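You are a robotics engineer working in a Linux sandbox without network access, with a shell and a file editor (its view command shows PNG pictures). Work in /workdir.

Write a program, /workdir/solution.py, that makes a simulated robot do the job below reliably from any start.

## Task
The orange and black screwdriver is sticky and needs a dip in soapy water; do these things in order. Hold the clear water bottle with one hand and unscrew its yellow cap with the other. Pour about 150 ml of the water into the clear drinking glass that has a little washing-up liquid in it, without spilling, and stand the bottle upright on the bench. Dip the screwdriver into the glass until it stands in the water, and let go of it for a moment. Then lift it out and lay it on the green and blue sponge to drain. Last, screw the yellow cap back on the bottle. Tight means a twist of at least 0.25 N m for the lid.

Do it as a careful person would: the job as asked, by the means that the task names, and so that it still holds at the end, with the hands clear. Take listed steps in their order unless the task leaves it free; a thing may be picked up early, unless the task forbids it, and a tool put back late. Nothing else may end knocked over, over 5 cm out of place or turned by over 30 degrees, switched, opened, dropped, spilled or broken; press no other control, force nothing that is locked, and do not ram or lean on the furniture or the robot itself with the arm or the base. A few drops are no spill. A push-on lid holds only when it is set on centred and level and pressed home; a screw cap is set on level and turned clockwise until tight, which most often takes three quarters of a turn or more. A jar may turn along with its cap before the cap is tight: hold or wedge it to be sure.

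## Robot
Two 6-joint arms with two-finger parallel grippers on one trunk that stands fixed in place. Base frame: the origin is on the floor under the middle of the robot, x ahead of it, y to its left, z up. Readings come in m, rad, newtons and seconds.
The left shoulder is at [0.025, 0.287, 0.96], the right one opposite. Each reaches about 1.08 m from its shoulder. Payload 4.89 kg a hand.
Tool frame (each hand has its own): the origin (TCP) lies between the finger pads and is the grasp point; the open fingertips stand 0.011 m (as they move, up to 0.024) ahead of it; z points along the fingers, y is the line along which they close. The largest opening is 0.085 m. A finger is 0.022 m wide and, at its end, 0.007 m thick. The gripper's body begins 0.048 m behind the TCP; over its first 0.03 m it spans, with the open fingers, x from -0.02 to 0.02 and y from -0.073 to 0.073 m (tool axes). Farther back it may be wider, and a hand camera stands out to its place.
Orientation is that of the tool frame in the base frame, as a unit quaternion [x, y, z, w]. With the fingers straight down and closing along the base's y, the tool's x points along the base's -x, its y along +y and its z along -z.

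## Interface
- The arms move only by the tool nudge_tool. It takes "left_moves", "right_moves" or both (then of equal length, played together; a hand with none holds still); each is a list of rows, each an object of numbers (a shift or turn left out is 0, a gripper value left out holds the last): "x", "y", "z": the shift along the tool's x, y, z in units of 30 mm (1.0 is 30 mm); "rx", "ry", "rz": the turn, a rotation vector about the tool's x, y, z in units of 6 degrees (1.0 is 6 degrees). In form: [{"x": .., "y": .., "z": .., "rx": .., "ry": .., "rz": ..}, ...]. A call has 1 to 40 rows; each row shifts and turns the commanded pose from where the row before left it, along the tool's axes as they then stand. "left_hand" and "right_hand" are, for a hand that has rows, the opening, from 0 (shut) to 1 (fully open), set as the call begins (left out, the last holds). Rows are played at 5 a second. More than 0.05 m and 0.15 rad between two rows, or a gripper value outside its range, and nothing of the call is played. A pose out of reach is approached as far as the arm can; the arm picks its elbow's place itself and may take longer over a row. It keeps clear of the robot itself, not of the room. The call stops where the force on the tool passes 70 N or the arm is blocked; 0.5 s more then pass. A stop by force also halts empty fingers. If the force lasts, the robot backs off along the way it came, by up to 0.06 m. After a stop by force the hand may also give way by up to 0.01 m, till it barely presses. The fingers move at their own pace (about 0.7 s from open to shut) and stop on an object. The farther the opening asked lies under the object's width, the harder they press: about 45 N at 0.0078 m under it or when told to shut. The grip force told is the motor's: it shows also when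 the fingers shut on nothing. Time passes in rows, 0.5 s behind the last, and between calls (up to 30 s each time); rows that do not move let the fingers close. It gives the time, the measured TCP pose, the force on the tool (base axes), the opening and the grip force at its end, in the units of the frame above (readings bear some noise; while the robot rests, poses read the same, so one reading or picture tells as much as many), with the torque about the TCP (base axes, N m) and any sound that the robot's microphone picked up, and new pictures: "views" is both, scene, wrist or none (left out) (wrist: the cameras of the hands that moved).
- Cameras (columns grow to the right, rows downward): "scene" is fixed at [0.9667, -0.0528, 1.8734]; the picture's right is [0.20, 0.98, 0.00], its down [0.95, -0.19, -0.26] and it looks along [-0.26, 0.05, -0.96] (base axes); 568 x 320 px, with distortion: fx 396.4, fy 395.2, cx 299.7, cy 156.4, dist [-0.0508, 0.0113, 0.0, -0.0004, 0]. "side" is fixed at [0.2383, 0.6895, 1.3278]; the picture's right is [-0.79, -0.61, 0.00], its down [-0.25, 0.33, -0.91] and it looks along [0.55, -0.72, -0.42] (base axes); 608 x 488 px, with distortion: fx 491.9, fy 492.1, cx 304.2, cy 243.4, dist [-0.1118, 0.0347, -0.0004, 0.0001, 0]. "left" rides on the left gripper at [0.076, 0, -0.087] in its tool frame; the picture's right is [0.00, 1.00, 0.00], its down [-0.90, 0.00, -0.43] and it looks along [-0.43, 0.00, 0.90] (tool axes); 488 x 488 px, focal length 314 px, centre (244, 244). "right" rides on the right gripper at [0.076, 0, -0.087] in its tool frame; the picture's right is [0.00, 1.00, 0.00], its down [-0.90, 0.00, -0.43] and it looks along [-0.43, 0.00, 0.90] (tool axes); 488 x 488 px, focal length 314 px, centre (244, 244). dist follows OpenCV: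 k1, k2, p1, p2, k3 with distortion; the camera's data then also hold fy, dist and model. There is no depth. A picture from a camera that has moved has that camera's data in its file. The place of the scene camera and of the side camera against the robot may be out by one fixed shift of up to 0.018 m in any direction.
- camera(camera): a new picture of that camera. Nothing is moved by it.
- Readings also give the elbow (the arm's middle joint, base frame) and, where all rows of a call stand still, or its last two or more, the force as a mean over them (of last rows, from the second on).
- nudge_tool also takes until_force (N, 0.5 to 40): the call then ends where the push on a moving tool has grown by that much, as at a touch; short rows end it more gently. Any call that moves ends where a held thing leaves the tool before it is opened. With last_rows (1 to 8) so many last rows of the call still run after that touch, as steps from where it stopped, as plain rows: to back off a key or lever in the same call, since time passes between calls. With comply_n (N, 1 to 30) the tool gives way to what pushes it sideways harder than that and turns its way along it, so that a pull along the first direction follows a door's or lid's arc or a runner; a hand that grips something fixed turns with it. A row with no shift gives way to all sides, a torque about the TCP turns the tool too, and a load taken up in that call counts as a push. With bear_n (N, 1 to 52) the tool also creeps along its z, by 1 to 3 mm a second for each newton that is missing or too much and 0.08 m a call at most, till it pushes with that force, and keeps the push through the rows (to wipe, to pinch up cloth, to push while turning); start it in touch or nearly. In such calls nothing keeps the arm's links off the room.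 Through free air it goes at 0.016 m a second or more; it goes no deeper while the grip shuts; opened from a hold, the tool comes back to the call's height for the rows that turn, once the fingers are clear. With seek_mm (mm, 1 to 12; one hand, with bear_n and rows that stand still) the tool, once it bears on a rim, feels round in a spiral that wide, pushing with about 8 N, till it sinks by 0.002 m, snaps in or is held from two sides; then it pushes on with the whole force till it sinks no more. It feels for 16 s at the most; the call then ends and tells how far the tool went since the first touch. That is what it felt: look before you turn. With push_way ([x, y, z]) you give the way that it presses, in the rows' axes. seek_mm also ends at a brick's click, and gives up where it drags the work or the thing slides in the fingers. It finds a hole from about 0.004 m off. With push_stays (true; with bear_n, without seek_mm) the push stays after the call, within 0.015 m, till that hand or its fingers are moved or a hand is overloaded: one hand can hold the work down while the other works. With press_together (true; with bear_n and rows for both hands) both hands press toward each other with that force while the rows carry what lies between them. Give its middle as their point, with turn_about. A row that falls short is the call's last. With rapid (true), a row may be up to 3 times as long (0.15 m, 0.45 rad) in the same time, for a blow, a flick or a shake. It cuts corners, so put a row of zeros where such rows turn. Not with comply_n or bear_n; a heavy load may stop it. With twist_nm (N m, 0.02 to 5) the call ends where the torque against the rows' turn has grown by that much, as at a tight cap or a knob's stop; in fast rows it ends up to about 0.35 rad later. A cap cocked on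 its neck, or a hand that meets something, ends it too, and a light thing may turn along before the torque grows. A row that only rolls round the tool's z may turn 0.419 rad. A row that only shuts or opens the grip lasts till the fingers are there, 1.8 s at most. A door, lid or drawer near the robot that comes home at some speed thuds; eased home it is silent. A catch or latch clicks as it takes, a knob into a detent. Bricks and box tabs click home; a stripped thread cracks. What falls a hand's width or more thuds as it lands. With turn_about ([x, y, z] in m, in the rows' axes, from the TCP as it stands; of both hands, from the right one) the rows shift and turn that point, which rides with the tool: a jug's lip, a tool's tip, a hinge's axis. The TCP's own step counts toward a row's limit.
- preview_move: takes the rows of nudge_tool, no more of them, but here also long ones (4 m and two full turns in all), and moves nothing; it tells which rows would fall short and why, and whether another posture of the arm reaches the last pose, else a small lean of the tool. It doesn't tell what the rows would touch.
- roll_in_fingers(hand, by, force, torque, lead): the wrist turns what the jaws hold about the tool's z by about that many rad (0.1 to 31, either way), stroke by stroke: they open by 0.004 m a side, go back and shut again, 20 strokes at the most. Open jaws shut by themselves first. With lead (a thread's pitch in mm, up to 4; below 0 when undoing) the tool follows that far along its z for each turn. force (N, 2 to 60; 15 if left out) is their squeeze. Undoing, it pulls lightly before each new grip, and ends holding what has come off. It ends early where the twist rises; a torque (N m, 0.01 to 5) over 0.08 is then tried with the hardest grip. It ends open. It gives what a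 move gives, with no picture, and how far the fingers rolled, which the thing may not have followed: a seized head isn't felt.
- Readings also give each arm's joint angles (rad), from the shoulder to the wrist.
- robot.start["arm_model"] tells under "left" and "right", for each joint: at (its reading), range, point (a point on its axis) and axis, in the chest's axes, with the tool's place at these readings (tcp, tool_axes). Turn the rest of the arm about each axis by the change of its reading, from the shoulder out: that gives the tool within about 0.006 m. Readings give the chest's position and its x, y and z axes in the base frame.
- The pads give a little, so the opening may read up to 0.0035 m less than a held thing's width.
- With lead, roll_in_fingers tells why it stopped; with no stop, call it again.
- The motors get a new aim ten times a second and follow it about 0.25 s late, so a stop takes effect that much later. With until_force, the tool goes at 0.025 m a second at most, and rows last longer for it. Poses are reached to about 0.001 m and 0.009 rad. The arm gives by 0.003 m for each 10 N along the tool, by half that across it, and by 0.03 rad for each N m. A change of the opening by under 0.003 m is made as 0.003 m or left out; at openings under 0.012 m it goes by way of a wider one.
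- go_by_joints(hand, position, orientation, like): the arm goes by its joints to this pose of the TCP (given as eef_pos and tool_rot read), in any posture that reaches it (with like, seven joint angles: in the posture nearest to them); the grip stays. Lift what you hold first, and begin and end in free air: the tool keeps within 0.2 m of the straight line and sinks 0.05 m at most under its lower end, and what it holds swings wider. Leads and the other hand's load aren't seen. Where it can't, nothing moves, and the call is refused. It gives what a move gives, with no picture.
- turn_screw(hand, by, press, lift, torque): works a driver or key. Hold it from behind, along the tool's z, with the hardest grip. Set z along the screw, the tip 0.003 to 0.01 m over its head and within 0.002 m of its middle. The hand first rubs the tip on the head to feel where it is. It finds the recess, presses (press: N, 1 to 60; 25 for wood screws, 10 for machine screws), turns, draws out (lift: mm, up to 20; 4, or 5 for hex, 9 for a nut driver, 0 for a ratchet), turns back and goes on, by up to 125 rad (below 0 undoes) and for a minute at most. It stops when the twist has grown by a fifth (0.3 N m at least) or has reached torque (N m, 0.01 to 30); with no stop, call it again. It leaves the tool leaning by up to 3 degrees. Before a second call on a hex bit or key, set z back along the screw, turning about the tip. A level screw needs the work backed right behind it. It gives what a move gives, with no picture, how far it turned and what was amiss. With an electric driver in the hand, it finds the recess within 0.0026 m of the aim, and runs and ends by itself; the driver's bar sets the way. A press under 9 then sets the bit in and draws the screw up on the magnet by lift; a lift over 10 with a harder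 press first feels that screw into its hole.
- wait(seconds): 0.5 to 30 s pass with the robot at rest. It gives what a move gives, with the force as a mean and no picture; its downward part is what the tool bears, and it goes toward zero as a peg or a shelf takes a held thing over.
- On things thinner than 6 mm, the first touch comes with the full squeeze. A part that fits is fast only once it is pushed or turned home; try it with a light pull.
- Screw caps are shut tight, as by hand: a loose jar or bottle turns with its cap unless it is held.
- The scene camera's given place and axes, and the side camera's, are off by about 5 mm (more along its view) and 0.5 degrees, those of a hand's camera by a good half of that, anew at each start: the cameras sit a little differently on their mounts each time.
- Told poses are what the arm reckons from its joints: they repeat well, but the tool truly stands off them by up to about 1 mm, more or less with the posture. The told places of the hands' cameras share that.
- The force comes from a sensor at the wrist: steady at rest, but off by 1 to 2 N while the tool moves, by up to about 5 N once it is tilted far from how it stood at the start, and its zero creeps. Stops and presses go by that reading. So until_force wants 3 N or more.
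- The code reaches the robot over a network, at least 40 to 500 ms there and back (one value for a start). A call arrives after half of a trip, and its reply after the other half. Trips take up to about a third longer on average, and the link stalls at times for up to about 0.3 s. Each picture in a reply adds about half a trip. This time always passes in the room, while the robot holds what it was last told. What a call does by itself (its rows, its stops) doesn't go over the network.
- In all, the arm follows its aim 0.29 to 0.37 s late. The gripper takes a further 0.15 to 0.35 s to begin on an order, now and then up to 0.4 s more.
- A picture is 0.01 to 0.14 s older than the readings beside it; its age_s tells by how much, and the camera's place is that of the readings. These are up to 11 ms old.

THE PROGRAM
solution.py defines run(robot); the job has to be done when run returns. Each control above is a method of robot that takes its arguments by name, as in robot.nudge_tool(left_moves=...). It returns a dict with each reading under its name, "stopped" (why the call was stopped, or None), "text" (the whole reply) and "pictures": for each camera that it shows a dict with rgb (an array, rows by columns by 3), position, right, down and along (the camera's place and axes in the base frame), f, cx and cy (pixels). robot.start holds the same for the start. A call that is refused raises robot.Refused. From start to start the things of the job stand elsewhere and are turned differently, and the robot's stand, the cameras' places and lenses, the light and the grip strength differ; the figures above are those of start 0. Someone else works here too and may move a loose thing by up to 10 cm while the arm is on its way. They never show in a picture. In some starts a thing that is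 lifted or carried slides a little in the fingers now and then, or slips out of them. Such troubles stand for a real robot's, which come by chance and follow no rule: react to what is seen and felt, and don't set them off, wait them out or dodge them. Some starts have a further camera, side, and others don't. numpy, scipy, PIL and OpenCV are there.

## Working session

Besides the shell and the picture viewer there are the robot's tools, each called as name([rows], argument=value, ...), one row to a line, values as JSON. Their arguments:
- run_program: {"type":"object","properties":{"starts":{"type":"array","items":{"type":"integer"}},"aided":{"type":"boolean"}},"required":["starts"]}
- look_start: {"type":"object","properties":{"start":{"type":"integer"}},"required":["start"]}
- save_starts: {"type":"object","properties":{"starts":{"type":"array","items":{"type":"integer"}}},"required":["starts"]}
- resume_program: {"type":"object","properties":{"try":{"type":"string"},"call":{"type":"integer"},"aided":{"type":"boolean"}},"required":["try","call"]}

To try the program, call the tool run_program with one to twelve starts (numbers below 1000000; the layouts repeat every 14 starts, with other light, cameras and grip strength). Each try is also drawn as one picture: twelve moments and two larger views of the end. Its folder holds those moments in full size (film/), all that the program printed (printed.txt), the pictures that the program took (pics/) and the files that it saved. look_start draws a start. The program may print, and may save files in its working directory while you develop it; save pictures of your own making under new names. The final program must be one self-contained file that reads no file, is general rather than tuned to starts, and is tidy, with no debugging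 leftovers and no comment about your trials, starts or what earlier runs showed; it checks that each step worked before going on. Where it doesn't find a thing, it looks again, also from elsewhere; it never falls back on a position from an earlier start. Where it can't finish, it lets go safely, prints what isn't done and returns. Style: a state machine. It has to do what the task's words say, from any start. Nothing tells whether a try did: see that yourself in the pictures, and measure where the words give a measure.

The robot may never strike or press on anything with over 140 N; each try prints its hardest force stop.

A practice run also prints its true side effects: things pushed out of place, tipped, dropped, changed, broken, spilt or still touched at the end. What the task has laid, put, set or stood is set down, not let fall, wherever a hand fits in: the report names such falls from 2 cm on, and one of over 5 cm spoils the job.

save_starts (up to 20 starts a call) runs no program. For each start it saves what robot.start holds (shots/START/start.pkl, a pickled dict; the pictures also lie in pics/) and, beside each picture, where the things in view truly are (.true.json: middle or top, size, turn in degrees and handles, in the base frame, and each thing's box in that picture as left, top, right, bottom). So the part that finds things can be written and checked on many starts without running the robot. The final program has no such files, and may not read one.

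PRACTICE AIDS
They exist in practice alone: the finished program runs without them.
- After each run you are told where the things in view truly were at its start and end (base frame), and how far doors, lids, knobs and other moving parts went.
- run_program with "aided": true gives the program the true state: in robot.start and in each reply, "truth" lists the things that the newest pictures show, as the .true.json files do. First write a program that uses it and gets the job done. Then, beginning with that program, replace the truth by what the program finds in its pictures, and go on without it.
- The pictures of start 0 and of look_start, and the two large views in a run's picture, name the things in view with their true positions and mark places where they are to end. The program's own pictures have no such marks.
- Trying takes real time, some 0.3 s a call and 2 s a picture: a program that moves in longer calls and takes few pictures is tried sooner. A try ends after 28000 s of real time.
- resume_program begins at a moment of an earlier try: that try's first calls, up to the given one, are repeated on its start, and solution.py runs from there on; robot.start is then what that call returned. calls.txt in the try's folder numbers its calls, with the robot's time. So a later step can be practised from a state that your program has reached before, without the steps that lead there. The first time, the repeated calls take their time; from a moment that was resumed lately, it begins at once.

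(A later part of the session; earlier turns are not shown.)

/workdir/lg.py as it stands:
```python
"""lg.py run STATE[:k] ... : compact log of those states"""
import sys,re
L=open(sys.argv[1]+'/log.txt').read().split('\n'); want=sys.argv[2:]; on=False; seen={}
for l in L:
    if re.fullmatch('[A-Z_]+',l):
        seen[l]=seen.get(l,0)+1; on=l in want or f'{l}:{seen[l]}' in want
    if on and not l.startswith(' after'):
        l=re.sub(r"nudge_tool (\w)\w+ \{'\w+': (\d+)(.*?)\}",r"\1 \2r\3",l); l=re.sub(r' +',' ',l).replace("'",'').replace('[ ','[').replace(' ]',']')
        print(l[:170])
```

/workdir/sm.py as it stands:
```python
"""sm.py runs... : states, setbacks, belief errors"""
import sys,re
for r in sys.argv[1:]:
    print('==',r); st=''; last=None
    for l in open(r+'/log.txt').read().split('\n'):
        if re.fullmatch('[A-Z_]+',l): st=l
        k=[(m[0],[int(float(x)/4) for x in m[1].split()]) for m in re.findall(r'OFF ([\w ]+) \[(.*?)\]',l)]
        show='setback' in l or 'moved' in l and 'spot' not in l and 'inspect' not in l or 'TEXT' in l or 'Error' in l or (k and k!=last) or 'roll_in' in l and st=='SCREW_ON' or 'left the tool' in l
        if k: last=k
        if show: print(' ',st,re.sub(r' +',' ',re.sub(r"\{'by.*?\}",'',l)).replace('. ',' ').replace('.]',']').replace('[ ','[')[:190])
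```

run_program(starts=[108,109,110,111,112,113,114,115,116,117,118,119], aided=true)

```text
start 108: the program ran to its end; ended at 540 s after 231 calls; force stops 0; side effects: none; picture: runs/020_start108/film.png
truly, at the start (base frame, m): water bottle middle [0.631, 0.225, 0.856], turned -68.0 degrees; drinking glass middle [0.69, -0.219, 0.805], turned -48.0 degrees; repair bench top top [0.96, -0.02, 0.75], turned 0.0 degrees; cross screwdriver middle [0.778, -0.372, 0.765], turned -33.0 degrees; sponge middle [0.727, 0.061, 0.766]; lid middle [0.631, 0.225, 0.96], turned -68.0 degrees
truly, at the end (base frame, m): water bottle middle [0.802, -0.121, 0.856], turned -104.0 degrees; drinking glass middle [0.69, -0.219, 0.805], turned -48.0 degrees; cross screwdriver middle [0.732, 0.092, 0.795], turned 79.0 degrees; sponge middle [0.727, 0.061, 0.766]
truly, parts that move: tape stop key slides from 0 (shut) to 4 (open) mm: -0 at the start, -0 to -0 on the way, -0 at the end; tape rewind key slides from 0 (shut) to 4 (open) mm: -0 at the start, -0 to -0 on the way, -0 at the end; tape volume knob turns from 0 (shut) to 270 (open) degrees: 0 at the start, 0 to 0 on the way, 0 at the end; tape play key slides from 0 (shut) to 4 (open) mm: -0 at the start, -0 to -0 on the way, -0 at the end; pedal power switch slides from 0 (shut) to 12 (open) mm: 0 at the start, 0 to 0 on the way, 0 at the end; pedal footswitch slides from 0 (shut) to 3 (open) mm: -0 at the start, -0 to -0 on the way, -0 at the end; dock copy key slides from 0 (shut) to 3 (open) mm: -0 at the start, -0 to -0 on the way, -0 at the end; echo time knob turns from 0 (shut) to 270 (open) degrees: 0 at the start, 0 to 0 on the way, 0 at the end
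SURVEY
HOLD_BOTTLE
STEADY_BOTTLE
UNSCREW
PUT_CAP_DOWN
POUR
STAND_BOTTLE
TAKE_DRIVER
DIP
TAKE_DRIVER
DRAIN
TAKE_CAP
HOLD_BOTTLE
STEADY_BOTTLE
SCREW_ON
CLEAR_HANDS
Done, with about 146 ml poured.

start 109: the program ran to its end; ended at 462 s after 213 calls; force stops 0; side effects: none; picture: runs/020_start109/film.png
truly, at the start (base frame, m): water bottle middle [0.714, 0.102, 0.856], turned -109.0 degrees; drinking glass middle [0.851, -0.066, 0.805], turned -5.0 degrees; repair bench top top [1.01, -0.02, 0.75], turned 0.0 degrees; cross screwdriver middle [0.857, -0.336, 0.765], turned -139.0 degrees; sponge middle [0.701, 0.351, 0.766]; lid middle [0.714, 0.102, 0.96], turned -110.0 degrees
truly, at the end (base frame, m): water bottle middle [0.692, 0.119, 0.856], turned -76.0 degrees; drinking glass middle [0.851, -0.066, 0.805], turned -5.0 degrees; repair bench top top [1.01, -0.02, 0.75], turned 0.0 degrees; cross screwdriver middle [0.729, 0.365, 0.796], turned 13.0 degrees; sponge middle [0.701, 0.351, 0.766]; lid middle [0.692, 0.119, 0.96], turned 65.0 degrees
truly, parts that move: echo mix knob turns from 0 (shut) to 270 (open) degrees: 0 at the start, 0 to 0 on the way, 0 at the end; echo time knob turns from 0 (shut) to 270 (open) degrees: 0 at the start, 0 to 0 on the way, 0 at the end; tape rewind key slides from 0 (shut) to 4 (open) mm: -0 at the start, -0 to -0 on the way, -0 at the end; tape play key slides from 0 (shut) to 4 (open) mm: -0 at the start, -0 to -0 on the way, -0 at the end; tape stop key slides from 0 (shut) to 4 (open) mm: -0 at the start, -0 to -0 on the way, -0 at the end; tape record key slides from 0 (shut) to 4 (open) mm: -0 at the start, -0 to -0 on the way, -0 at the end; tape volume knob turns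 from 0 (shut) to 270 (open) degrees: 0 at the start, 0 to 0 on the way, 0 at the end; tape recorder lid turns from 0 (shut) to 100 (open) degrees: -0 at the start, -0 to -0 on the way, -0 at the end
SURVEY
HOLD_BOTTLE
STEADY_BOTTLE
UNSCREW
PUT_CAP_DOWN
POUR
STAND_BOTTLE
TAKE_DRIVER
DIP
TAKE_DRIVER
DRAIN
TAKE_CAP
HOLD_BOTTLE
STEADY_BOTTLE
SCREW_ON
CLEAR_HANDS
Done, with about 158 ml poured.

start 110: the program ran to its end; ended at 543 s after 234 calls; force stops 0; side effects: none; picture: runs/020_start110/film.png
truly, at the start (base frame, m): water bottle middle [0.68, 0.235, 0.856], turned 38.0 degrees; drinking glass middle [0.783, 0.078, 0.805], turned -62.0 degrees; repair bench top top [1.01, -0.02, 0.75], turned 0.0 degrees; cross screwdriver middle [0.722, -0.472, 0.765], turned -56.0 degrees; sponge middle [0.732, 0.393, 0.766]; lid middle [0.68, 0.235, 0.96], turned 38.0 degrees
truly, at the end (base frame, m): water bottle middle [0.694, -0.282, 0.856], turned 9.0 degrees; drinking glass middle [0.783, 0.078, 0.805], turned -62.0 degrees; repair bench top top [1.01, -0.02, 0.75], turned 0.0 degrees; cross screwdriver middle [0.724, 0.426, 0.793], turned 89.0 degrees; sponge middle [0.732, 0.393, 0.766]; lid middle [0.694, -0.282, 0.96], turned -99.0 degrees
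truly, parts that move: tape stop key slides from 0 (shut) to 4 (open) mm: -0 at the start, -0 to -0 on the way, -0 at the end; tape rewind key slides from 0 (shut) to 4 (open) mm: -0 at the start, -0 to -0 on the way, -0 at the end; tape play key slides from 0 (shut) to 4 (open) mm: -0 at the start, -0 to -0 on the way, -0 at the end; tape volume knob turns from 0 (shut) to 270 (open) degrees: 0 at the start, 0 to 0 on the way, 0 at the end; pedal footswitch slides from 0 (shut) to 3 (open) mm: -0 at the start, -0 to -0 on the way, -0 at the end; echo mix knob turns from 0 (shut) to 270 (open) degrees: 0 at the start, 0 to 0 on the way, 0 at the end; echo time knob turns from 0 (shut) to 270 (open) degrees: 0 at the start, 0 to 0 on the way, 0 at the end; tape record key slides from 0 (shut) to 4 (open) mm: -0 at the start, -0 to -0 on the way, -0 at the end
SURVEY
HOLD_BOTTLE
STEADY_BOTTLE
UNSCREW
PUT_CAP_DOWN
POUR
STAND_BOTTLE
TAKE_DRIVER
DIP
TAKE_DRIVER
DRAIN
TAKE_CAP
HOLD_BOTTLE
STEADY_BOTTLE
SCREW_ON
CLEAR_HANDS
Done, with about 154 ml poured.

start 111: the program ran to its end; ended at 450 s after 186 calls; force stops 0; side effects: none; picture: runs/020_start111/film.png
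truly, at the start (base frame, m): water bottle middle [0.622, 0.032, 0.856], turned -122.0 degrees; drinking glass middle [0.691, -0.252, 0.805], turned 20.0 degrees; repair bench top top [0.96, -0.07, 0.75], turned 0.0 degrees; cross screwdriver middle [0.722, -0.431, 0.765], turned 106.0 degrees; sponge middle [0.636, 0.387, 0.766]; lid middle [0.622, 0.032, 0.96], turned -122.0 degrees
truly, at the end (base frame, m): water bottle middle [0.759, -0.142, 0.856], turned -111.0 degrees; drinking glass middle [0.691, -0.252, 0.805], turned 20.0 degrees; repair bench top top [0.96, -0.07, 0.75], turned 0.0 degrees; cross screwdriver middle [0.649, 0.421, 0.795], turned 76.0 degrees; sponge middle [0.635, 0.387, 0.766]
truly, parts that move: tape rewind key slides from 0 (shut) to 4 (open) mm: -0 at the start, -0 to -0 on the way, -0 at the end; tape play key slides from 0 (shut) to 4 (open) mm: -0 at the start, -0 to -0 on the way, -0 at the end; tape stop key slides from 0 (shut) to 4 (open) mm: -0 at the start, -0 to -0 on the way, -0 at the end; pedal footswitch slides from 0 (shut) to 3 (open) mm: -0 at the start, -0 to -0 on the way, -0 at the end; echo time knob turns from 0 (shut) to 270 (open) degrees: 0 at the start, 0 to 0 on the way, 0 at the end; echo mix knob turns from 0 (shut) to 270 (open) degrees: 0 at the start, 0 to 0 on the way, 0 at the end; tape record key slides from 0 (shut) to 4 (open) mm: -0 at the start, -0 to -0 on the way, -0 at the end; tape volume knob turns from 0 (shut) to 270 (open) degrees: 0 at the start, 0 to 0 on the way, 0 at the end
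SURVEY
HOLD_BOTTLE
STEADY_BOTTLE
UNSCREW
PUT_CAP_DOWN
POUR
STAND_BOTTLE
TAKE_DRIVER
DIP
TAKE_DRIVER
DRAIN
TAKE_CAP
  setback: there is no room for the right hand
TAKE_CAP
  setback: there is no room for the right hand
TAKE_CAP
  setback: there is no room for the right hand
TAKE_CAP
  setback: there is no room for the right hand
TAKE_CAP
  setback: there is no room for the right hand
Not done: screwing the cap on; clearing the hands.

start 112: the program ran to its end; ended at 518 s after 208 calls; force stops 0; side effects: none; picture: runs/020_start112/film.png
truly, at the start (base frame, m): water bottle middle [0.816, 0.039, 0.856], turned 134.0 degrees; drinking glass middle [0.871, -0.215, 0.805], turned -4.0 degrees; repair bench top top [1.01, -0.07, 0.75], turned 0.0 degrees; cross screwdriver middle [0.737, -0.384, 0.765], turned 3.0 degrees; sponge middle [0.849, 0.367, 0.766]; lid middle [0.816, 0.039, 0.96], turned 134.0 degrees
truly, at the end (base frame, m): water bottle middle [0.69, -0.202, 0.856], turned 106.0 degrees; drinking glass middle [0.871, -0.215, 0.805], turned -4.0 degrees; repair bench top top [1.01, -0.07, 0.75], turned 0.0 degrees; cross screwdriver middle [0.841, 0.399, 0.793], turned 94.0 degrees; sponge middle [0.849, 0.367, 0.766]; lid middle [0.69, -0.202, 0.96], turned -10.0 degrees
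truly, parts that move: tape stop key slides from 0 (shut) to 4 (open) mm: -0 at the start, -0 to -0 on the way, -0 at the end; pedal footswitch slides from 0 (shut) to 3 (open) mm: -0 at the start, -0 to -0 on the way, -0 at the end; pedal power switch slides from 0 (shut) to 12 (open) mm: 0 at the start, 0 to 0 on the way, 0 at the end; dock copy key slides from 0 (shut) to 3 (open) mm: -0 at the start, -0 to -0 on the way, -0 at the end; tape rewind key slides from 0 (shut) to 4 (open) mm: -0 at the start, -0 to -0 on the way, -0 at the end; tape play key slides from 0 (shut) to 4 (open) mm: -0 at the start, -0 to -0 on the way, -0 at the end; tape record key slides from 0 (shut) to 4 (open) mm: -0 at the start, -0 to -0 on the way, -0 at the end; tape volume knob turns from 0 (shut) to 270 (open) degrees: 0 at the start, 0 to 0 on the way, 0 at the end
SURVEY
HOLD_BOTTLE
STEADY_BOTTLE
UNSCREW
PUT_CAP_DOWN
POUR
STAND_BOTTLE
TAKE_DRIVER
DIP
TAKE_DRIVER
DRAIN
TAKE_CAP
HOLD_BOTTLE
STEADY_BOTTLE
SCREW_ON
CLEAR_HANDS
Done, with about 147 ml poured.

start 113: the program ran to its end; ended at 522 s after 228 calls; force stops 0; side effects: none; picture: runs/020_start113/film.png
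truly, at the start (base frame, m): water bottle middle [0.719, 0.374, 0.856], turned -88.0 degrees; drinking glass middle [0.722, 0.049, 0.805], turned 94.0 degrees; repair bench top top [0.96, 0.03, 0.75], turned 0.0 degrees; cross screwdriver middle [0.733, -0.352, 0.765], turned -94.0 degrees; sponge middle [0.614, 0.402, 0.766]; lid middle [0.719, 0.374, 0.96], turned -88.0 degrees; tape stop key middle [0.909, 0.444, 0.794], slid to -0.0 (shut 0.0, open 0.004); tape rewind key middle [0.907, 0.478, 0.794], slid to -0.0 (shut 0.0, open 0.004); tape play key middle [0.905, 0.512, 0.794], slid to -0.0 (shut 0.0, open 0.004); cassette middle [0.88, 0.33, 0.754], turned -94.0 degrees; tape volume knob middle [0.942, 0.441, 0.796], turned to 0.0 degrees (shut 0.0, open 270.0); tape record key middle [0.903, 0.545, 0.794], slid to -0.0 (shut 0.0, open 0.004)
truly, at the end (base frame, m): water bottle middle [0.682, -0.122, 0.856], turned -160.0 degrees; drinking glass middle [0.722, 0.049, 0.805], turned 94.0 degrees; repair bench top top [0.96, 0.03, 0.75], turned 0.0 degrees; cross screwdriver middle [0.623, 0.434, 0.795], turned 77.0 degrees; sponge middle [0.614, 0.402, 0.766]; lid middle [0.682, -0.122, 0.96], turned -15.0 degrees
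truly, parts that move: tape stop key slides from 0 (shut) to 4 (open) mm: -0 at the start, -0 to -0 on the way, -0 at the end; tape rewind key slides from 0 (shut) to 4 (open) mm: -0 at the start, -0 to -0 on the way, -0 at the end; tape play key slides from 0 (shut) to 4 (open) mm: -0 at the start, -0 to -0 on the way, -0 at the end; tape volume knob turns from 0 (shut) to 270 (open) degrees: 0 at the start, 0 to 0 on the way, 0 at the end; tape record key slides from 0 (shut) to 4 (open) mm: -0 at the start, -0 to -0 on the way, -0 at the end; dock copy key slides from 0 (shut) to 3 (open) mm: -0 at the start, -0 to -0 on the way, -0 at the end; pedal footswitch slides from 0 (shut) to 3 (open) mm: -0 at the start, -0 to -0 on the way, -0 at the end; echo time knob turns from 0 (shut) to 270 (open) degrees: 0 at the start, 0 to 0 on the way, 0 at the end
SURVEY
HOLD_BOTTLE
STEADY_BOTTLE
UNSCREW
PUT_CAP_DOWN
POUR
STAND_BOTTLE
TAKE_DRIVER
  setback: the driver is not where the plan had it
TAKE_DRIVER
DIP
TAKE_DRIVER
DRAIN
TAKE_CAP
HOLD_BOTTLE
STEADY_BOTTLE
SCREW_ON
CLEAR_HANDS
Done, with about 149 ml poured.

start 114: the program ran to its end; ended at 498 s after 220 calls; force stops 0; side effects: none; picture: runs/020_start114/film.png
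truly, at the start (base frame, m): water bottle middle [0.765, 0.049, 0.856], turned -13.0 degrees; drinking glass middle [0.661, -0.035, 0.805], turned 100.0 degrees; cross screwdriver middle [0.779, -0.346, 0.765], turned -5.0 degrees; sponge middle [0.675, 0.251, 0.766]; lid middle [0.765, 0.049, 0.96], turned -13.0 degrees
truly, at the end (base frame, m): water bottle middle [0.757, 0.053, 0.856], turned -16.0 degrees; drinking glass middle [0.661, -0.035, 0.805], turned 100.0 degrees; cross screwdriver middle [0.701, 0.277, 0.796], turned 33.0 degrees; sponge middle [0.675, 0.251, 0.766]
truly, parts that move: tape stop key slides from 0 (shut) to 4 (open) mm: -0 at the start, -0 to -0 on the way, -0 at the end; pedal footswitch slides from 0 (shut) to 3 (open) mm: -0 at the start, -0 to -0 on the way, -0 at the end; pedal power switch slides from 0 (shut) to 12 (open) mm: 0 at the start, 0 to 0 on the way, 0 at the end; tape rewind key slides from 0 (shut) to 4 (open) mm: -0 at the start, -0 to -0 on the way, -0 at the end; tape volume knob turns from 0 (shut) to 270 (open) degrees: 0 at the start, 0 to 0 on the way, 0 at the end; tape play key slides from 0 (shut) to 4 (open) mm: -0 at the start, -0 to -0 on the way, -0 at the end; tape record key slides from 0 (shut) to 4 (open) mm: -0 at the start, -0 to -0 on the way, -0 at the end; echo mix knob turns from 0 (shut) to 270 (open) degrees: 0 at the start, 0 to 0 on the way, 0 at the end
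SURVEY
HOLD_BOTTLE
STEADY_BOTTLE
UNSCREW
PUT_CAP_DOWN
POUR
STAND_BOTTLE
TAKE_DRIVER
DIP
TAKE_DRIVER
DRAIN
TAKE_CAP
HOLD_BOTTLE
STEADY_BOTTLE
SCREW_ON
CLEAR_HANDS
Done, with about 150 ml poured.

start 115: the program ran to its end; ended at 518 s after 233 calls; force stops 0; side effects: none; picture: runs/020_start115/film.png
truly, at the start (base frame, m): water bottle middle [0.673, 0.114, 0.856], turned 173.0 degrees; drinking glass middle [0.795, 0.015, 0.805], turned 122.0 degrees; repair bench top top [0.96, -0.07, 0.75], turned 0.0 degrees; cross screwdriver middle [0.67, -0.482, 0.765], turned 61.0 degrees; sponge middle [0.778, 0.366, 0.766]; lid middle [0.673, 0.114, 0.96], turned 173.0 degrees
truly, at the end (base frame, m): water bottle middle [0.682, -0.324, 0.856], turned 158.0 degrees; drinking glass middle [0.795, 0.015, 0.805], turned 122.0 degrees; repair bench top top [0.96, -0.07, 0.75], turned 0.0 degrees; cross screwdriver middle [0.762, 0.395, 0.795], turned 133.0 degrees; sponge middle [0.778, 0.366, 0.766]; lid middle [0.682, -0.324, 0.96], turned -9.0 degrees
truly, parts that move: tape rewind key slides from 0 (shut) to 4 (open) mm: -0 at the start, -0 to -0 on the way, -0 at the end; tape play key slides from 0 (shut) to 4 (open) mm: -0 at the start, -0 to -0 on the way, -0 at the end; tape stop key slides from 0 (shut) to 4 (open) mm: -0 at the start, -0 to -0 on the way, -0 at the end; tape volume knob turns from 0 (shut) to 270 (open) degrees: 0 at the start, 0 to 0 on the way, 0 at the end; pedal footswitch slides from 0 (shut) to 3 (open) mm: -0 at the start, -0 to -0 on the way, -0 at the end; echo mix knob turns from 0 (shut) to 270 (open) degrees: 0 at the start, 0 to 0 on the way, 0 at the end; echo time knob turns from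 0 (shut) to 270 (open) degrees: 0 at the start, 0 to 0 on the way, 0 at the end; charger contact four slides from 0 (shut) to 3 (open) mm: -0 at the start, -0 to -0 on the way, -0 at the end
SURVEY
HOLD_BOTTLE
STEADY_BOTTLE
UNSCREW
PUT_CAP_DOWN
POUR
STAND_BOTTLE
TAKE_DRIVER
DIP
TAKE_DRIVER
DRAIN
TAKE_CAP
HOLD_BOTTLE
STEADY_BOTTLE
SCREW_ON
CLEAR_HANDS
Done, with about 149 ml poured.

start 116: the program ran to its end; ended at 524 s after 233 calls; force stops 0; side effects: none; picture: runs/020_start116/film.png
truly, at the start (base frame, m): water bottle middle [0.613, -0.12, 0.856], turned -134.0 degrees; drinking glass middle [0.801, -0.139, 0.805], turned 172.0 degrees; repair bench top top [0.96, -0.07, 0.75], turned 0.0 degrees; cross screwdriver middle [0.847, -0.401, 0.765], turned -92.0 degrees; sponge middle [0.755, 0.381, 0.766]; lid middle [0.613, -0.12, 0.96], turned -134.0 degrees
truly, at the end (base frame, m): water bottle middle [0.758, -0.002, 0.856], turned -85.0 degrees; drinking glass middle [0.801, -0.139, 0.805], turned 172.0 degrees; repair bench top top [0.96, -0.07, 0.75], turned 0.0 degrees; cross screwdriver middle [0.733, 0.405, 0.796], turned 126.0 degrees; sponge middle [0.755, 0.381, 0.766]
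truly, parts that move: tape rewind key slides from 0 (shut) to 4 (open) mm: -0 at the start, -0 to -0 on the way, -0 at the end; tape play key slides from 0 (shut) to 4 (open) mm: -0 at the start, -0 to -0 on the way, -0 at the end; tape stop key slides from 0 (shut) to 4 (open) mm: -0 at the start, -0 to -0 on the way, -0 at the end; pedal footswitch slides from 0 (shut) to 3 (open) mm: -0 at the start, -0 to -0 on the way, -0 at the end; echo time knob turns from 0 (shut) to 270 (open) degrees: 0 at the start, 0 to 0 on the way, 0 at the end; dock copy key slides from 0 (shut) to 3 (open) mm: -0 at the start, -0 to -0 on the way, -0 at the end; lead test key slides from 0 (shut) to 3 (open) mm: -0 at the start, -0 to -0 on the way, -0 at the end; tape record key slides from 0 (shut) to 4 (open) mm: -0 at the start, -0 to -0 on the way, -0 at the end
SURVEY
HOLD_BOTTLE
STEADY_BOTTLE
UNSCREW
PUT_CAP_DOWN
POUR
STAND_BOTTLE
TAKE_DRIVER
DIP
TAKE_DRIVER
DRAIN
TAKE_CAP
HOLD_BOTTLE
STEADY_BOTTLE
SCREW_ON
CLEAR_HANDS
Done, with about 147 ml poured.

start 117: the program ran to its end; ended at 660 s after 281 calls; force stops 0; side effects: none; picture: runs/020_start117/film.png
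truly, at the start (base frame, m): water bottle middle [0.824, 0.109, 0.856], turned 145.0 degrees; drinking glass middle [0.881, -0.206, 0.805], turned 40.0 degrees; repair bench top top [1.01, -0.07, 0.75], turned 0.0 degrees; cross screwdriver middle [0.782, -0.572, 0.765], turned 157.0 degrees; sponge middle [0.772, 0.256, 0.766]; lid middle [0.824, 0.109, 0.96], turned 145.0 degrees
truly, at the end (base frame, m): water bottle middle [0.689, -0.121, 0.856], turned 115.0 degrees; drinking glass middle [0.881, -0.206, 0.805], turned 40.0 degrees; repair bench top top [1.01, -0.07, 0.75], turned 0.0 degrees; cross screwdriver middle [0.76, 0.285, 0.794], turned 120.0 degrees; sponge middle [0.772, 0.256, 0.766]; lid middle [0.689, -0.121, 0.96], turned -11.0 degrees
truly, parts that move: tape stop key slides from 0 (shut) to 4 (open) mm: -0 at the start, -0 to -0 on the way, -0 at the end; tape rewind key slides from 0 (shut) to 4 (open) mm: -0 at the start, -0 to -0 on the way, -0 at the end; tape volume knob turns from 0 (shut) to 270 (open) degrees: 0 at the start, 0 to 0 on the way, 0 at the end; pedal footswitch slides from 0 (shut) to 3 (open) mm: -0 at the start, -0 to -0 on the way, -0 at the end; pedal power switch slides from 0 (shut) to 12 (open) mm: 0 at the start, 0 to 0 on the way, 0 at the end; echo mix knob turns from 0 (shut) to 270 (open) degrees: 0 at the start, 0 to 0 on the way, 0 at the end; echo time knob turns from 0 (shut) to 270 (open) degrees: 0 at the start, 0 to 0 on the way, 0 at the end; dock copy key slides from 0 (shut) to 3 (open) mm: -0 at the start, -0 to -0 on the way, -0 at the end
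SURVEY
HOLD_BOTTLE
STEADY_BOTTLE
UNSCREW
PUT_CAP_DOWN
POUR
STAND_BOTTLE
TAKE_DRIVER
  setback: the driver slipped out of the fingers
SEARCH
TAKE_DRIVER
DIP
TAKE_DRIVER
  setback: the driver is not where the plan had it
TAKE_DRIVER
DRAIN
TAKE_CAP
  setback: the cap slipped out of the fingers
SEARCH
TAKE_CAP
HOLD_BOTTLE
STEADY_BOTTLE
SCREW_ON
CLEAR_HANDS
Done, with about 152 ml poured.

start 118: the program ran to its end; ended at 501 s after 219 calls; force stops 0; side effects: none; picture: runs/020_start118/film.png
truly, at the start (base frame, m): water bottle middle [0.606, 0.185, 0.856], turned 91.0 degrees; drinking glass middle [0.756, -0.038, 0.805], turned -110.0 degrees; repair bench top top [0.96, -0.02, 0.75], turned 0.0 degrees; cross screwdriver middle [0.66, -0.378, 0.765], turned 152.0 degrees; sponge middle [0.77, 0.517, 0.766]; lid middle [0.606, 0.185, 0.96], turned 91.0 degrees
truly, at the end (base frame, m): water bottle middle [0.723, -0.202, 0.856], turned 93.0 degrees; drinking glass middle [0.756, -0.038, 0.805], turned -110.0 degrees; repair bench top top [0.96, -0.02, 0.75], turned 0.0 degrees; cross screwdriver middle [0.75, 0.494, 0.795], turned -129.0 degrees; sponge middle [0.77, 0.517, 0.766]; lid middle [0.723, -0.202, 0.96], turned -119.0 degrees
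truly, parts that move: tape stop key slides from 0 (shut) to 4 (open) mm: -0 at the start, -0 to -0 on the way, -0 at the end; tape rewind key slides from 0 (shut) to 4 (open) mm: -0 at the start, -0 to -0 on the way, -0 at the end; tape volume knob turns from 0 (shut) to 270 (open) degrees: 0 at the start, 0 to 0 on the way, 0 at the end; pedal footswitch slides from 0 (shut) to 3 (open) mm: -0 at the start, -0 to -0 on the way, -0 at the end; echo time knob turns from 0 (shut) to 270 (open) degrees: 0 at the start, 0 to 0 on the way, 0 at the end; echo mix knob turns from 0 (shut) to 270 (open) degrees: 0 at the start, 0 to 0 on the way, 0 at the end; dock copy key slides from 0 (shut) to 3 (open) mm: -0 at the start, -0 to -0 on the way, -0 at the end; tape record key slides from 0 (shut) to 4 (open) mm: -0 at the start, -0 to -0 on the way, -0 at the end
SURVEY
HOLD_BOTTLE
STEADY_BOTTLE
UNSCREW
PUT_CAP_DOWN
POUR
STAND_BOTTLE
TAKE_DRIVER
DIP
TAKE_DRIVER
DRAIN
TAKE_CAP
HOLD_BOTTLE
STEADY_BOTTLE
SCREW_ON
CLEAR_HANDS
Done, with about 146 ml poured.

start 119: the program ran to its end; ended at 463 s after 237 calls; force stops 0; side effects: none; picture: runs/020_start119/film.png
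truly, at the start (base frame, m): water bottle middle [0.753, 0.303, 0.856], turned 88.0 degrees; drinking glass middle [0.795, -0.005, 0.805], turned 101.0 degrees; cross screwdriver middle [0.699, -0.493, 0.765], turned 61.0 degrees; sponge middle [0.688, 0.502, 0.766]; lid middle [0.753, 0.303, 0.96], turned 88.0 degrees
truly, at the end (base frame, m): water bottle middle [0.643, -0.364, 0.856], turned 61.0 degrees; drinking glass middle [0.795, -0.005, 0.805], turned 101.0 degrees; repair bench top top [0.96, -0.02, 0.75], turned 0.0 degrees; cross screwdriver middle [0.756, -0.475, 0.765], turned 59.0 degrees; sponge middle [0.688, 0.502, 0.766]
truly, parts that move: tape stop key slides from 0 (shut) to 4 (open) mm: -0 at the start, -0 to -0 on the way, -0 at the end; tape rewind key slides from 0 (shut) to 4 (open) mm: -0 at the start, -0 to -0 on the way, -0 at the end; tape play key slides from 0 (shut) to 4 (open) mm: -0 at the start, -0 to -0 on the way, -0 at the end; tape record key slides from 0 (shut) to 4 (open) mm: -0 at the start, -0 to -0 on the way, -0 at the end; tape volume knob turns from 0 (shut) to 270 (open) degrees: 0 at the start, 0 to 0 on the way, 0 at the end; tape recorder lid turns from 0 (shut) to 100 (open) degrees: -0 at the start, -0 to -0 on the way, -0 at the end; pedal power switch slides from 0 (shut) to 12 (open) mm: 0 at the start, 0 to 0 on the way, 0 at the end; pedal footswitch slides from 0 (shut) to 3 (open) mm: -0 at the start, -0 to -0 on the way, -0 at the end
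SURVEY
HOLD_BOTTLE
STEADY_BOTTLE
UNSCREW
PUT_CAP_DOWN
POUR
STAND_BOTTLE
TAKE_DRIVER
  setback: the driver is not to be seen where it was
SEARCH
TAKE_DRIVER
  setback: the driver is not to be seen where it was
SEARCH
TAKE_DRIVER
  setback: the driver is not to be seen where it was
SEARCH
TAKE_DRIVER
  setback: the fingers missed the driver
TAKE_DRIVER
  setback: the driver is not to be seen where it was
SEARCH
Not done: dipping the screwdriver; laying the screwdriver on the sponge; screwing the cap on; clearing the hands.
```

```bash
cd /workdir; python3 sm.py runs/020_* | cut -c1-170 | grep -v "roll_in" | head -120; grep -h -A1 "'by': 14" runs/020_*/log.txt | grep rolled | cut -c1-50 | tr '\n' ' '; grep -l seek runs/020_*/log.txt
```

```text
== runs/020_start108
  POUR  view 16 right OFF held bottle [-6 -1 3] tilt 38 vs 38
  STAND_BOTTLE  view 44 scene OFF held bottle [-5 1 5] tilt 0 vs 0
== runs/020_start109
  UNSCREW  view 8 right OFF held bottle [-3 2 -0] tilt 0 vs 0
  POUR  view 13 right OFF held bottle [-1 0 25] tilt 1 vs 0
  POUR  view 15 right OFF held bottle [-1 -15 19] tilt 36 vs 38
  POUR  view 17 right OFF held bottle [-16 -21 11] tilt 60 vs 62
  POUR  view 27 right OFF held bottle [5 -2 -2] tilt 76 vs 76
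  POUR  view 29 right OFF held bottle [-5 -6 -0] tilt 77 vs 77
  STAND_BOTTLE  view 39 scene OFF held bottle [-4 -1 5] tilt 0 vs 0
  DIP  view 45 left OFF held driver [3 2 3] tilt 80 vs 15
  DIP  view 46 right OFF held driver [3 2 4] tilt 80 vs 15
  DRAIN  view 52 left OFF held driver [-4 -4 -1] tilt 36 vs 87
  DRAIN  view 54 left OFF driver [-0 -8 -1] tilt 43 vs 87
  SCREW_ON  view 61 right OFF held cap [2 0 -4] tilt 0 vs 0
== runs/020_start110
  POUR  view 20 right OFF held bottle [-4 -3 1] tilt 67 vs 67
  POUR  view 24 right OFF held bottle [-3 -3 1] tilt 72 vs 72
  POUR  view 40 right OFF held bottle [-4 -3 -0] tilt 81 vs 81
  STAND_BOTTLE  view 44 scene OFF held bottle [-2 1 3] tilt 0 vs 0
  STAND_BOTTLE  view 45 left OFF held bottle [-1 1 4] tilt 1 vs 0
  DIP  view 50 left OFF held driver [3 1 3] tilt 73 vs 15
  DIP  view 52 left OFF driver [-3 -0 8] tilt 62 vs 15
  DRAIN  view 57 left OFF held driver [2 -4 -2] tilt 57 vs 88
  DRAIN  view 59 left OFF driver [9 -3 2] tilt 79 vs 87
== runs/020_start111
  POUR  view 15 right OFF held bottle [-3 -1 3] tilt 37 vs 37
  POUR  view 17 right OFF held bottle [-4 -1 1] tilt 62 vs 62
  STAND_BOTTLE  view 41 scene OFF held bottle [-3 2 3] tilt 0 vs 0
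  DIP  view 49 left OFF driver [-3 10 7] tilt 110 vs 15
  DRAIN  view 54 right OFF held driver [-3 -3 0] tilt 56 vs 87
  DRAIN  view 56 right OFF driver [-8 -3 -0] tilt 66 vs 87
  TAKE_CAP  setback: there is no room for the right hand
  TAKE_CAP  setback: there is no room for the right hand
  TAKE_CAP  setback: there is no room for the right hand
  TAKE_CAP  setback: there is no room for the right hand
  TAKE_CAP  setback: there is no room for the right hand
== runs/020_start112
  POUR  view 18 right OFF held bottle [-2 -5 -1] tilt 62 vs 62
  STAND_BOTTLE  view 37 left OFF held bottle [-1 2 4] tilt 0 vs 0
  DRAIN  view 49 left OFF held driver [3 -3 2] tilt 68 vs 88
  DRAIN  view 50 left OFF held driver [3 -4 3] tilt 68 vs 84
== runs/020_start113
  POUR  view 18 right OFF held bottle [-4 -3 2] tilt 62 vs 62
  POUR  view 38 right OFF held bottle [-5 -4 0] tilt 79 vs 79
  STAND_BOTTLE  view 40 scene OFF held bottle [-3 0 5] tilt 0 vs 0
  TAKE_DRIVER  view 45 right OFF driver [80 20 -2] tilt 0 vs 87
  TAKE_DRIVER  setback: the driver is not where the plan had it
  DIP  view 49 left OFF held driver [4 -0 3] tilt 75 vs 15
  DIP  view 51 left OFF driver [-1 -2 8] tilt 62 vs 15
  DRAIN  view 57 right OFF held driver [-1 -3 -3] tilt 12 vs 87
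== runs/020_start114
  POUR  view 15 right OFF held bottle [-5 1 5] tilt 37 vs 37
  POUR  view 17 right OFF held bottle [-6 -1 2] tilt 62 vs 62
  STAND_BOTTLE  view 41 scene OFF held bottle [-4 2 6] tilt 0 vs 0
  DRAIN  view 56 right OFF driver [0 -9 -1] tilt 47 vs 87
== runs/020_start115
  POUR  view 15 right OFF held bottle [-3 -3 4] tilt 37 vs 37
  POUR  view 17 right OFF held bottle [-3 -5 2] tilt 62 vs 62
  STAND_BOTTLE  view 45 scene OFF held bottle [-3 -1 5] tilt 0 vs 0
  DIP  view 51 left OFF held driver [3 -0 3] tilt 75 vs 15
  DIP  view 53 left OFF driver [-0 -2 8] tilt 62 vs 15
  TAKE_DRIVER  view 55 scene OFF driver [9 -3 3] tilt 62 vs 24
  DRAIN  view 58 left OFF held driver [3 -3 -1] tilt 15 vs 88
  DRAIN  view 60 left OFF driver [-5 -8 -0] tilt 9 vs 87
== runs/020_start116
  POUR  view 15 right OFF held bottle [-3 -3 3] tilt 37 vs 37
  POUR  view 17 right OFF held bottle [-4 -4 2] tilt 62 vs 62
  POUR  view 19 right OFF held bottle [-3 -5 1] tilt 67 vs 67
  POUR  view 23 right OFF held bottle [-4 -4 1] tilt 72 vs 72
  POUR  view 27 right OFF held bottle [-3 -4 1] tilt 75 vs 76
  POUR  view 31 right OFF held bottle [-4 -4 0] tilt 79 vs 79
  POUR  view 35 right OFF held bottle [-3 -4 0] tilt 82 vs 82
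  POUR  view 37 right OFF held bottle [-4 -5 -0] tilt 82 vs 82
  STAND_BOTTLE  view 43 scene OFF held bottle [-4 -1 4] tilt 0 vs 0
  DIP  view 49 left OFF held driver [3 -3 2] tilt 76 vs 15
  DIP  view 51 left OFF driver [-3 -4 7] tilt 62 vs 15
  DRAIN  view 56 left OFF held driver [0 -4 1] tilt 36 vs 87
== runs/020_start117
  POUR  view 34 right OFF held bottle [3 4 1] tilt 78 vs 78
  STAND_BOTTLE  view 42 scene OFF held bottle [-1 3 4] tilt 1 vs 0
  TAKE_DRIVER  #152 t=332.8 nudge_tool right {'right_moves': 10} [0.8314 -0.592 0.834 ] F [-0.4 0.2 0.3] w 0.0 stopped in row 7 (right hand): the held thing left the tool
  TAKE_DRIVER  setback: the driver slipped out of the fingers
  TAKE_DRIVER  view 60 scene OFF driver [21 10 -6] tilt 62 vs 16
  TAKE_DRIVER  setback: the driver is not where the plan had it
  DRAIN  view 65 left OFF held driver [5 -1 4] tilt 94 vs 87
  TAKE_CAP  #228 t=509.6 nudge_tool right {'right_moves': 7} [0.8479 -0.4008 0.8423] F [-0.5 -0.5 0.2] w 0.0 stopped in row 7 (right hand): the held thing left the tool; 
  TAKE_CAP  setback: the cap slipped out of the fingers
== runs/020_start118
  POUR  view 15 right OFF held bottle [-11 -5 8] tilt 37 vs 37
  POUR  view 17 right OFF held bottle [-5 -3 2] tilt 62 vs 62
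  POUR  view 19 right OFF held bottle [-5 -4 1] tilt 68 vs 68
  POUR  view 21 right OFF held bottle [-5 -3 1] tilt 71 vs 70
  POUR  view 27 right OFF held bottle [-5 -4 1] tilt 76 vs 76
  STAND_BOTTLE  view 41 scene OFF held bottle [-4 0 5] tilt 0 vs 0
  DIP  view 47 left OFF held driver [4 -0 3] tilt 74 vs 15
  DIP  view 49 left OFF driver [-3 -5 8] tilt 63 vs 15
== runs/020_start119
  POUR  view 18 right OFF held bottle [-4 -5 3] tilt 62 vs 62
  STAND_BOTTLE  view 42 scene OFF held bottle [-5 -1 6] tilt 0 vs 0
  STAND_BOTTLE  view 43 left OFF held bottle [-3 3 7] tilt 0 vs 0
  TAKE_DRIVER  view 47 right OFF driver [-58 -21 -2] tilt 0 vs 87
  TAKE_DRIVER  setback: the driver is not to be seen where it was
  TAKE_DRIVER  view 53 scene OFF driver [-9 9 30] tilt 0 vs 87
  TAKE_DRIVER  view 55 right OFF driver [2 5 30] tilt 0 vs 87
  TAKE_DRIVER  setback: the driver is not to be seen where it was
  TAKE_DRIVER  view 61 scene OFF driver [-11 6 30] tilt 0 vs 87
  TAKE_DRIVER  view 63 right OFF driver [-2 -1 30] tilt 0 vs 87
  TAKE_DRIVER  setback: the driver is not to be seen where it was
  TAKE_DRIVER  view 69 scene OFF driver [-9 9 30] tilt 0 vs 87
  TAKE_DRIVER  view 71 right OFF driver [-6 -8 30] tilt 0 vs 87
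  TAKE_DRIVER  setback: the fingers missed the driver
  TAKE_DRIVER  setback: the driver is not to be seen where it was
       {'fingers rolled': 4.8, 'strokes': 4} [-0.0        {'fingers rolled': 4.363, 'strokes': 3} [0.        {'fingers rolled': 4.102, 'strokes': 3} [-0        {'fingers rolled': 3.997, 'strokes': 3} [0.        {'fingers rolled': 4.8, 'strokes': 4} [-0.0        {'fingers rolled': 4.503, 'strokes': 3} [-0        {'fingers rolled': 4.154, 'strokes': 3} [0.        {'fingers rolled': 4.555, 'strokes': 4} [-0        {'fingers rolled': 4.817, 'strokes': 4} [0.        {'fingers rolled': 3.962, 'strokes': 3} [0. runs/020_start109/log.txt
runs/020_start114/log.txt
runs/020_start115/log.txt
runs/020_start117/log.txt
runs/020_start118/log.txt
```

```bash
cd /workdir && for s in 109 118 116; do echo == $s; grep "inspect bottle" runs/020_start$s/log.txt | sed 's/  */ /g' | cut -c1-130 | awk 'NR<=9 || NR>14'; done; for s in 109 114 115 117 118; do echo == $s; python3 lg.py runs/020_start$s SCREW_ON | grep -E "neck|inspect|until_force: 4|seek|roll_in" | cut -c1-150; done
```

```text
== 109
 inspect bottle False moved [0. 0. 0.] deg 0.0 before err [-1.1 0. 25.1] tilt 1 after err [-1.1 0. 25.1] tilt 1
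 inspect bottle True moved [-16. 0.1 -0.1] deg 0.0 before err [ -1. -15.1 18.9] tilt 36 after err [-17. -15. 18.8] tilt 36
 inspect bottle False moved [0. 0. 0.] deg 0.0 before err [-17.2 -21.5 10.6] tilt 60 after err [-17.2 -21.5 10.6] tilt 60
 inspect bottle True moved [ 18.6 23.9 -10. ] deg 0.0 before err [-17.3 -22.5 8. ] tilt 66 after err [ 1.3 1.4 -2. ] tilt 66
 inspect bottle True moved [0. 0. 0.] deg 0.0 before err [ 2.2 1.4 -2.4] tilt 68 after err [ 2.2 1.4 -2.4] tilt 68
 inspect bottle True moved [0. 0. 0.] deg 0.0 before err [ 1.7 0.5 -1.8] tilt 71 after err [ 1.7 0.5 -1.8] tilt 71
 inspect bottle True moved [0. 0. 0.] deg 0.0 before err [ 1.7 0.7 -2.2] tilt 72 after err [ 1.7 0.7 -2.2] tilt 72
 inspect bottle True moved [-9.4 -3.8 1. ] deg 0.0 before err [ 4.5 -1.7 -1.8] tilt 76 after err [-4.9 -5.5 -0.8] tilt 76
 inspect bottle True moved [0. 0. 0.] deg 0.0 before err [-4.6 -5.6 -0.2] tilt 77 after err [-4.6 -5.6 -0.2] tilt 77
== 118
 inspect bottle True moved [-9.1 2.4 10.6] deg 0.0 before err [ 0.8 -0.7 -0.5] tilt 0 after err [-8.2 1.8 10.1] tilt 0
 inspect bottle True moved [ 5.6 2. -4.4] deg 0.0 before err [-10.5 -4.6 7.8] tilt 37 after err [-4.9 -2.6 3.4] tilt 37
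 inspect bottle True moved [0. 0. 0.] deg 0.0 before err [-4.8 -3. 2.2] tilt 62 after err [-4.8 -3. 2.2] tilt 62
 inspect bottle True moved [0. 0. 0.] deg 0.0 before err [-4.6 -3.9 0.8] tilt 68 after err [-4.6 -3.9 0.8] tilt 68
 inspect bottle True moved [0. 0. 0.] deg 0.0 before err [-5.1 -3.2 1. ] tilt 71 after err [-5.1 -3.2 1. ] tilt 71
 inspect bottle True moved [0. 0. 0.] deg 0.0 before err [-4.9 -3.4 0.9] tilt 72 after err [-4.9 -3.4 0.9] tilt 72
 inspect bottle True moved [0. 0. 0.] deg 0.0 before err [-4.6 -3.5 1.2] tilt 74 after err [-4.6 -3.5 1.2] tilt 74
 inspect bottle True moved [0. 0. 0.] deg 0.0 before err [-5.4 -4.2 1.2] tilt 76 after err [-5.4 -4.2 1.2] tilt 76
 inspect bottle True moved [0. 0. 0.] deg 0.0 before err [-5.1 -4.2 0.3] tilt 77 after err [-5.1 -4.2 0.3] tilt 77
 inspect bottle True moved [0. 0. 0.] deg 0.0 before err [-4. 1.1 4.7] tilt 0 after err [-4. 1.1 4.7] tilt 0
== 116
 inspect bottle True moved [-4.7 0. 4.1] deg 0.0 before err [ 1.3 -1.2 -0.4] tilt 0 after err [-3.4 -1.2 3.7] tilt 0
 inspect bottle True moved [0. 0. 0.] deg 0.0 before err [-3.4 -3. 3.2] tilt 37 after err [-3.4 -3. 3.2] tilt 37
 inspect bottle True moved [0. 0. 0.] deg 0.0 before err [-3.7 -4.4 1.7] tilt 62 after err [-3.7 -4.4 1.7] tilt 62
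 inspect bottle True moved [0. 0. 0.] deg 0.0 before err [-3.2 -4.5 0.8] tilt 67 after err [-3.2 -4.5 0.8] tilt 67
 inspect bottle True moved [0. 0. 0.] deg 0.0 before err [-3.2 -4.1 0.5] tilt 70 after err [-3.2 -4.1 0.5] tilt 70
 inspect bottle True moved [0. 0. 0.] deg 0.0 before err [-4.3 -4. 1.1] tilt 72 after err [-4.3 -4. 1.1] tilt 72
 inspect bottle True moved [0. 0. 0.] deg 0.0 before err [-3.9 -4. 0.5] tilt 74 after err [-3.9 -4. 0.5] tilt 74
 inspect bottle True moved [0. 0. 0.] deg 0.0 before err [-3.3 -3.9 0.5] tilt 75 after err [-3.3 -3.9 0.5] tilt 75
 inspect bottle True moved [0. 0. 0.] deg 0.0 before err [-3.2 -4.2 -0. ] tilt 77 after err [-3.2 -4.2 -0. ] tilt 77
 inspect bottle True moved [0. 0. 0.] deg 0.0 before err [-4. -4.3 -0.5] tilt 83 after err [-4. -4.3 -0.5] tilt 83
 inspect bottle True moved [0. 0. 0.] deg 0.0 before err [-4. -1. 4.7] tilt 0 after err [-4. -1. 4.7] tilt 0
 inspect bottle True moved [-2. 1.6 4.3] deg 0.0 before err [-0.2 0.5 -0.4] tilt 0 after err [-2.2 2.1 3.9] tilt 0
== 109
 neck err [1.8 0.3 -0.5] tilt 0
 neck err [-1.6 -0.2 -0.5] tilt 0
 inspect cap True moved [0.4 0. 3.7] deg 0.0 before err [-1.2 -0.3 -4.] tilt 0 after err [-0.8 -0.3 -0.3] tilt 0
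 #200 t=418.5 r 23r, until_force: 4.0 [0.6922 0.1177 0.9837] F [1. -1. 0.7] w 0.0314 stopped in row 10 (right hand): the force on the tool changed by 
 #201 t=423.4 r 3r, bear_n: 8, seek_mm: 4 [0.6912 0.1195 0.9774] F [0.8 -0.8 0.3] w 0.0307 stopped in row 3 (right hand): it sank and bears again, or 
 #204 t=445.6 roll_in_fingers right {by: 14, force: 40, torque: 0.45, lead: 3} [0.6925 0.1191 0.9783] F [0.6 -0.5 -0.5] w 0.0465 the twist at the wris
== 114
 neck err [0.8 -0.6 -0.5] tilt 0
 neck err [-1.4 -0.9 0.5] tilt 0
 inspect cap True moved [0. 0. 0.] deg 0.0 before err [-0.7 -0.4 -0.1] tilt 0 after err [-0.7 -0.4 -0.1] tilt 0
 #207 t=441.6 r 23r, until_force: 4.0 [0.7577 0.0525 0.9877] F [0.4 0.9 -0.2] w 0.0311 stopped in row 11 (right hand): the force on the tool changed b
 #208 t=459.3 r 3r, bear_n: 8, seek_mm: 4 [0.7581 0.0527 0.9817] F [-1.5 0.3 6.9] w 0.0311 
 #211 t=480.9 roll_in_fingers right {by: 14, force: 40, torque: 0.45, lead: 3} [0.758 0.0526 0.9736] F [-0.1 1.3 0.] w 0.0466 the twist at the wrist r
== 115
 neck err [0.7 -2.3 -0.6] tilt 0
 neck err [-0.9 0.4 -0.6] tilt 0
 inspect cap True moved [0. 0. 0.] deg 0.0 before err [-0.9 0.6 -0.2] tilt 0 after err [-0.9 0.6 -0.2] tilt 0
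 #220 t=459.8 r 23r, until_force: 4.0 [0.6814 -0.3246 0.9867] F [-0.3 0.3 -0.2] w 0.0314 stopped in row 10 (right hand): the force on the tool changed
 #221 t=477.5 r 3r, bear_n: 8, seek_mm: 4 [0.6822 -0.3243 0.9806] F [-2.7 1.1 8.3] w 0.0314 
 #224 t=500.1 roll_in_fingers right {by: 14, force: 40, torque: 0.45, lead: 3} [0.682 -0.3248 0.9747] F [-0.4 -0.1 -0.1] w 0.0469 the twist at the wri
== 117
 neck err [1. -1. -0.5] tilt 0
 neck err [-0.6 0.3 -0.5] tilt 0
 inspect cap True moved [0. 0. 0.] deg 0.0 before err [-0.4 1.2 0.6] tilt 0 after err [-0.4 1.2 0.6] tilt 0
 #268 t=603.4 r 23r, until_force: 4.0 [0.6907 -0.1237 0.9872] F [-0.3 -0.2 1.3] w 0.0314 stopped in row 10 (right hand): the force on the tool changed
 #269 t=608.6 r 3r, bear_n: 8, seek_mm: 4 [0.6908 -0.1214 0.9811] F [-0.5 -0.8 0.6] w 0.0314 stopped in row 3 (right hand): it sank and bears again, o
 #272 t=641.4 roll_in_fingers right {by: 14, force: 40, torque: 0.45, lead: 3} [0.6906 -0.1211 0.979] F [0. -0.4 0.1] w 0.0464 the twist at the wrist 
== 118
 neck err [1.8 -1.5 -0.5] tilt 0
 neck err [-0.3 -0.2 -0.6] tilt 0
 inspect cap True moved [0. 0. 0.] deg 0.0 before err [-0.8 0.7 0.5] tilt 0 after err [-0.8 0.7 0.5] tilt 0
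 #206 t=442.6 r 23r, until_force: 4.0 [0.7241 -0.2016 0.987] F [-0.4 -0.1 -0.5] w 0.0315 stopped in row 11 (right hand): the force on the tool changed
 #207 t=460.4 r 3r, bear_n: 8, seek_mm: 4 [0.7233 -0.2021 0.981] F [-1.6 2.4 7.6] w 0.0315 
 #210 t=483.1 roll_in_fingers right {by: 14, force: 40, torque: 0.45, lead: 3} [0.7236 -0.2018 0.9741] F [-0.6 -0.4 -0.8] w 0.0473 the twist at the wr
```

```bash
cd /workdir && python3 lg.py runs/020_start119 TAKE_DRIVER:1 SEARCH:1 | cut -c1-140; python3 lg.py runs/020_start111 PUT_CAP_DOWN | grep -E "spot"; grep "after DRAIN" runs/020_start111/log.txt
```

```text
TAKE_DRIVER
 view 45 scene
 #145 t=297.1 r 1r, right_hand: 0.6470588235294117 [0.5213 -0.4409 1.1696] F [0. 0.4 0.3] w 0.0552 
 #146 t=301.9 r 20r [0.6757 -0.5343 0.885] F [-0.3 0.5 0.3] w 0.0552 
 view 46 right
 locate q [0.95]
 spot driver [0.647 -0.5847 0.7673] moved [-1. -0.3 0.] err [-1.4 -3.3 -2.3] tilt 0
 #148 t=305.3 r 6r, until_force: 10 [0.6741 -0.5367 0.8256] F [-0.3 0.3 0.8] w 0.0552 
 view 47 right OFF driver [-58. -21. -2.] tilt 0 vs 87
 #150 t=307.3 r 5r [0.6754 -0.5343 0.8851] F [-0.4 0.5 0.] w 0.0552 
 setback: the driver is not to be seen where it was
 #151 t=312.1 r 20r [0.5214 -0.4402 1.1701] F [-0.5 0.5 0.2] w 0.0552 
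SEARCH
 #152 t=313.1 l 1r, left_hand: 1.0 [0.6186 0.4398 1.1696] F [0.5 -1.2 -2.4] w 0.0852 
 #153 t=317.1 go_by_joints left {} [0.5201 0.4398 1.1699] F [-0.3 0.3 -0.8] w 0.0852 
 #154 t=319.5 l 8r [0.6801 0.3702 1.15] F [-0.1 0.7 -0.8] w 0.0852 
 view 48 left OFF driver [-58. -21. -2.] tilt 0 vs 87
 #156 t=322.5 l 10r [0.6804 0.0998 1.1502] F [0. 1.2 -0.2] w 0.0852 
 view 49 left OFF driver [-58. -21. -2.] tilt 0 vs 87
 #158 t=326.1 l 13r [0.5198 0.4393 1.1688] F [0.1 -0.6 -0.1] w 0.0852 
 #159 t=327.6 r 1r, right_hand: 1.0 [0.5215 -0.4402 1.17] F [-0.6 0.2 -0.2] w 0.0852 
 #160 t=329.9 r 7r [0.6801 -0.3697 1.1508] F [-0.4 0.4 0.] w 0.0852 
 view 50 right OFF driver [-58. -21. -2.] tilt 0 vs 87
 #162 t=332.8 r 10r [0.679 -0.1005 1.1511] F [-0.5 0.3 -0.1] w 0.0852 
 view 51 right OFF driver [-58. -21. -2.] tilt 0 vs 87
 #164 t=336.4 r 13r [0.5212 -0.4408 1.171] F [-0.4 0.2 0.4] w 0.0852 
 view 52 scene OFF driver [-58. -21. -2.] tilt 0 vs 87
 locate q [0.0, 0.0, 0.74, 0.0, 0.88]
 spot cap [0.7984 0.0004 0.75] moved [-0.5 0.2 0.] err [0.4 0.4 0.5] tilt 0
 after DRAIN #181 cpu 12 {'glass': [0.691, -0.253], 'sponge': [0.636, 0.388], 'cap': [0.798, 0.0], 'bottle': [0.758, -0.141], 'driver': [0.627, 0.323]}
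```

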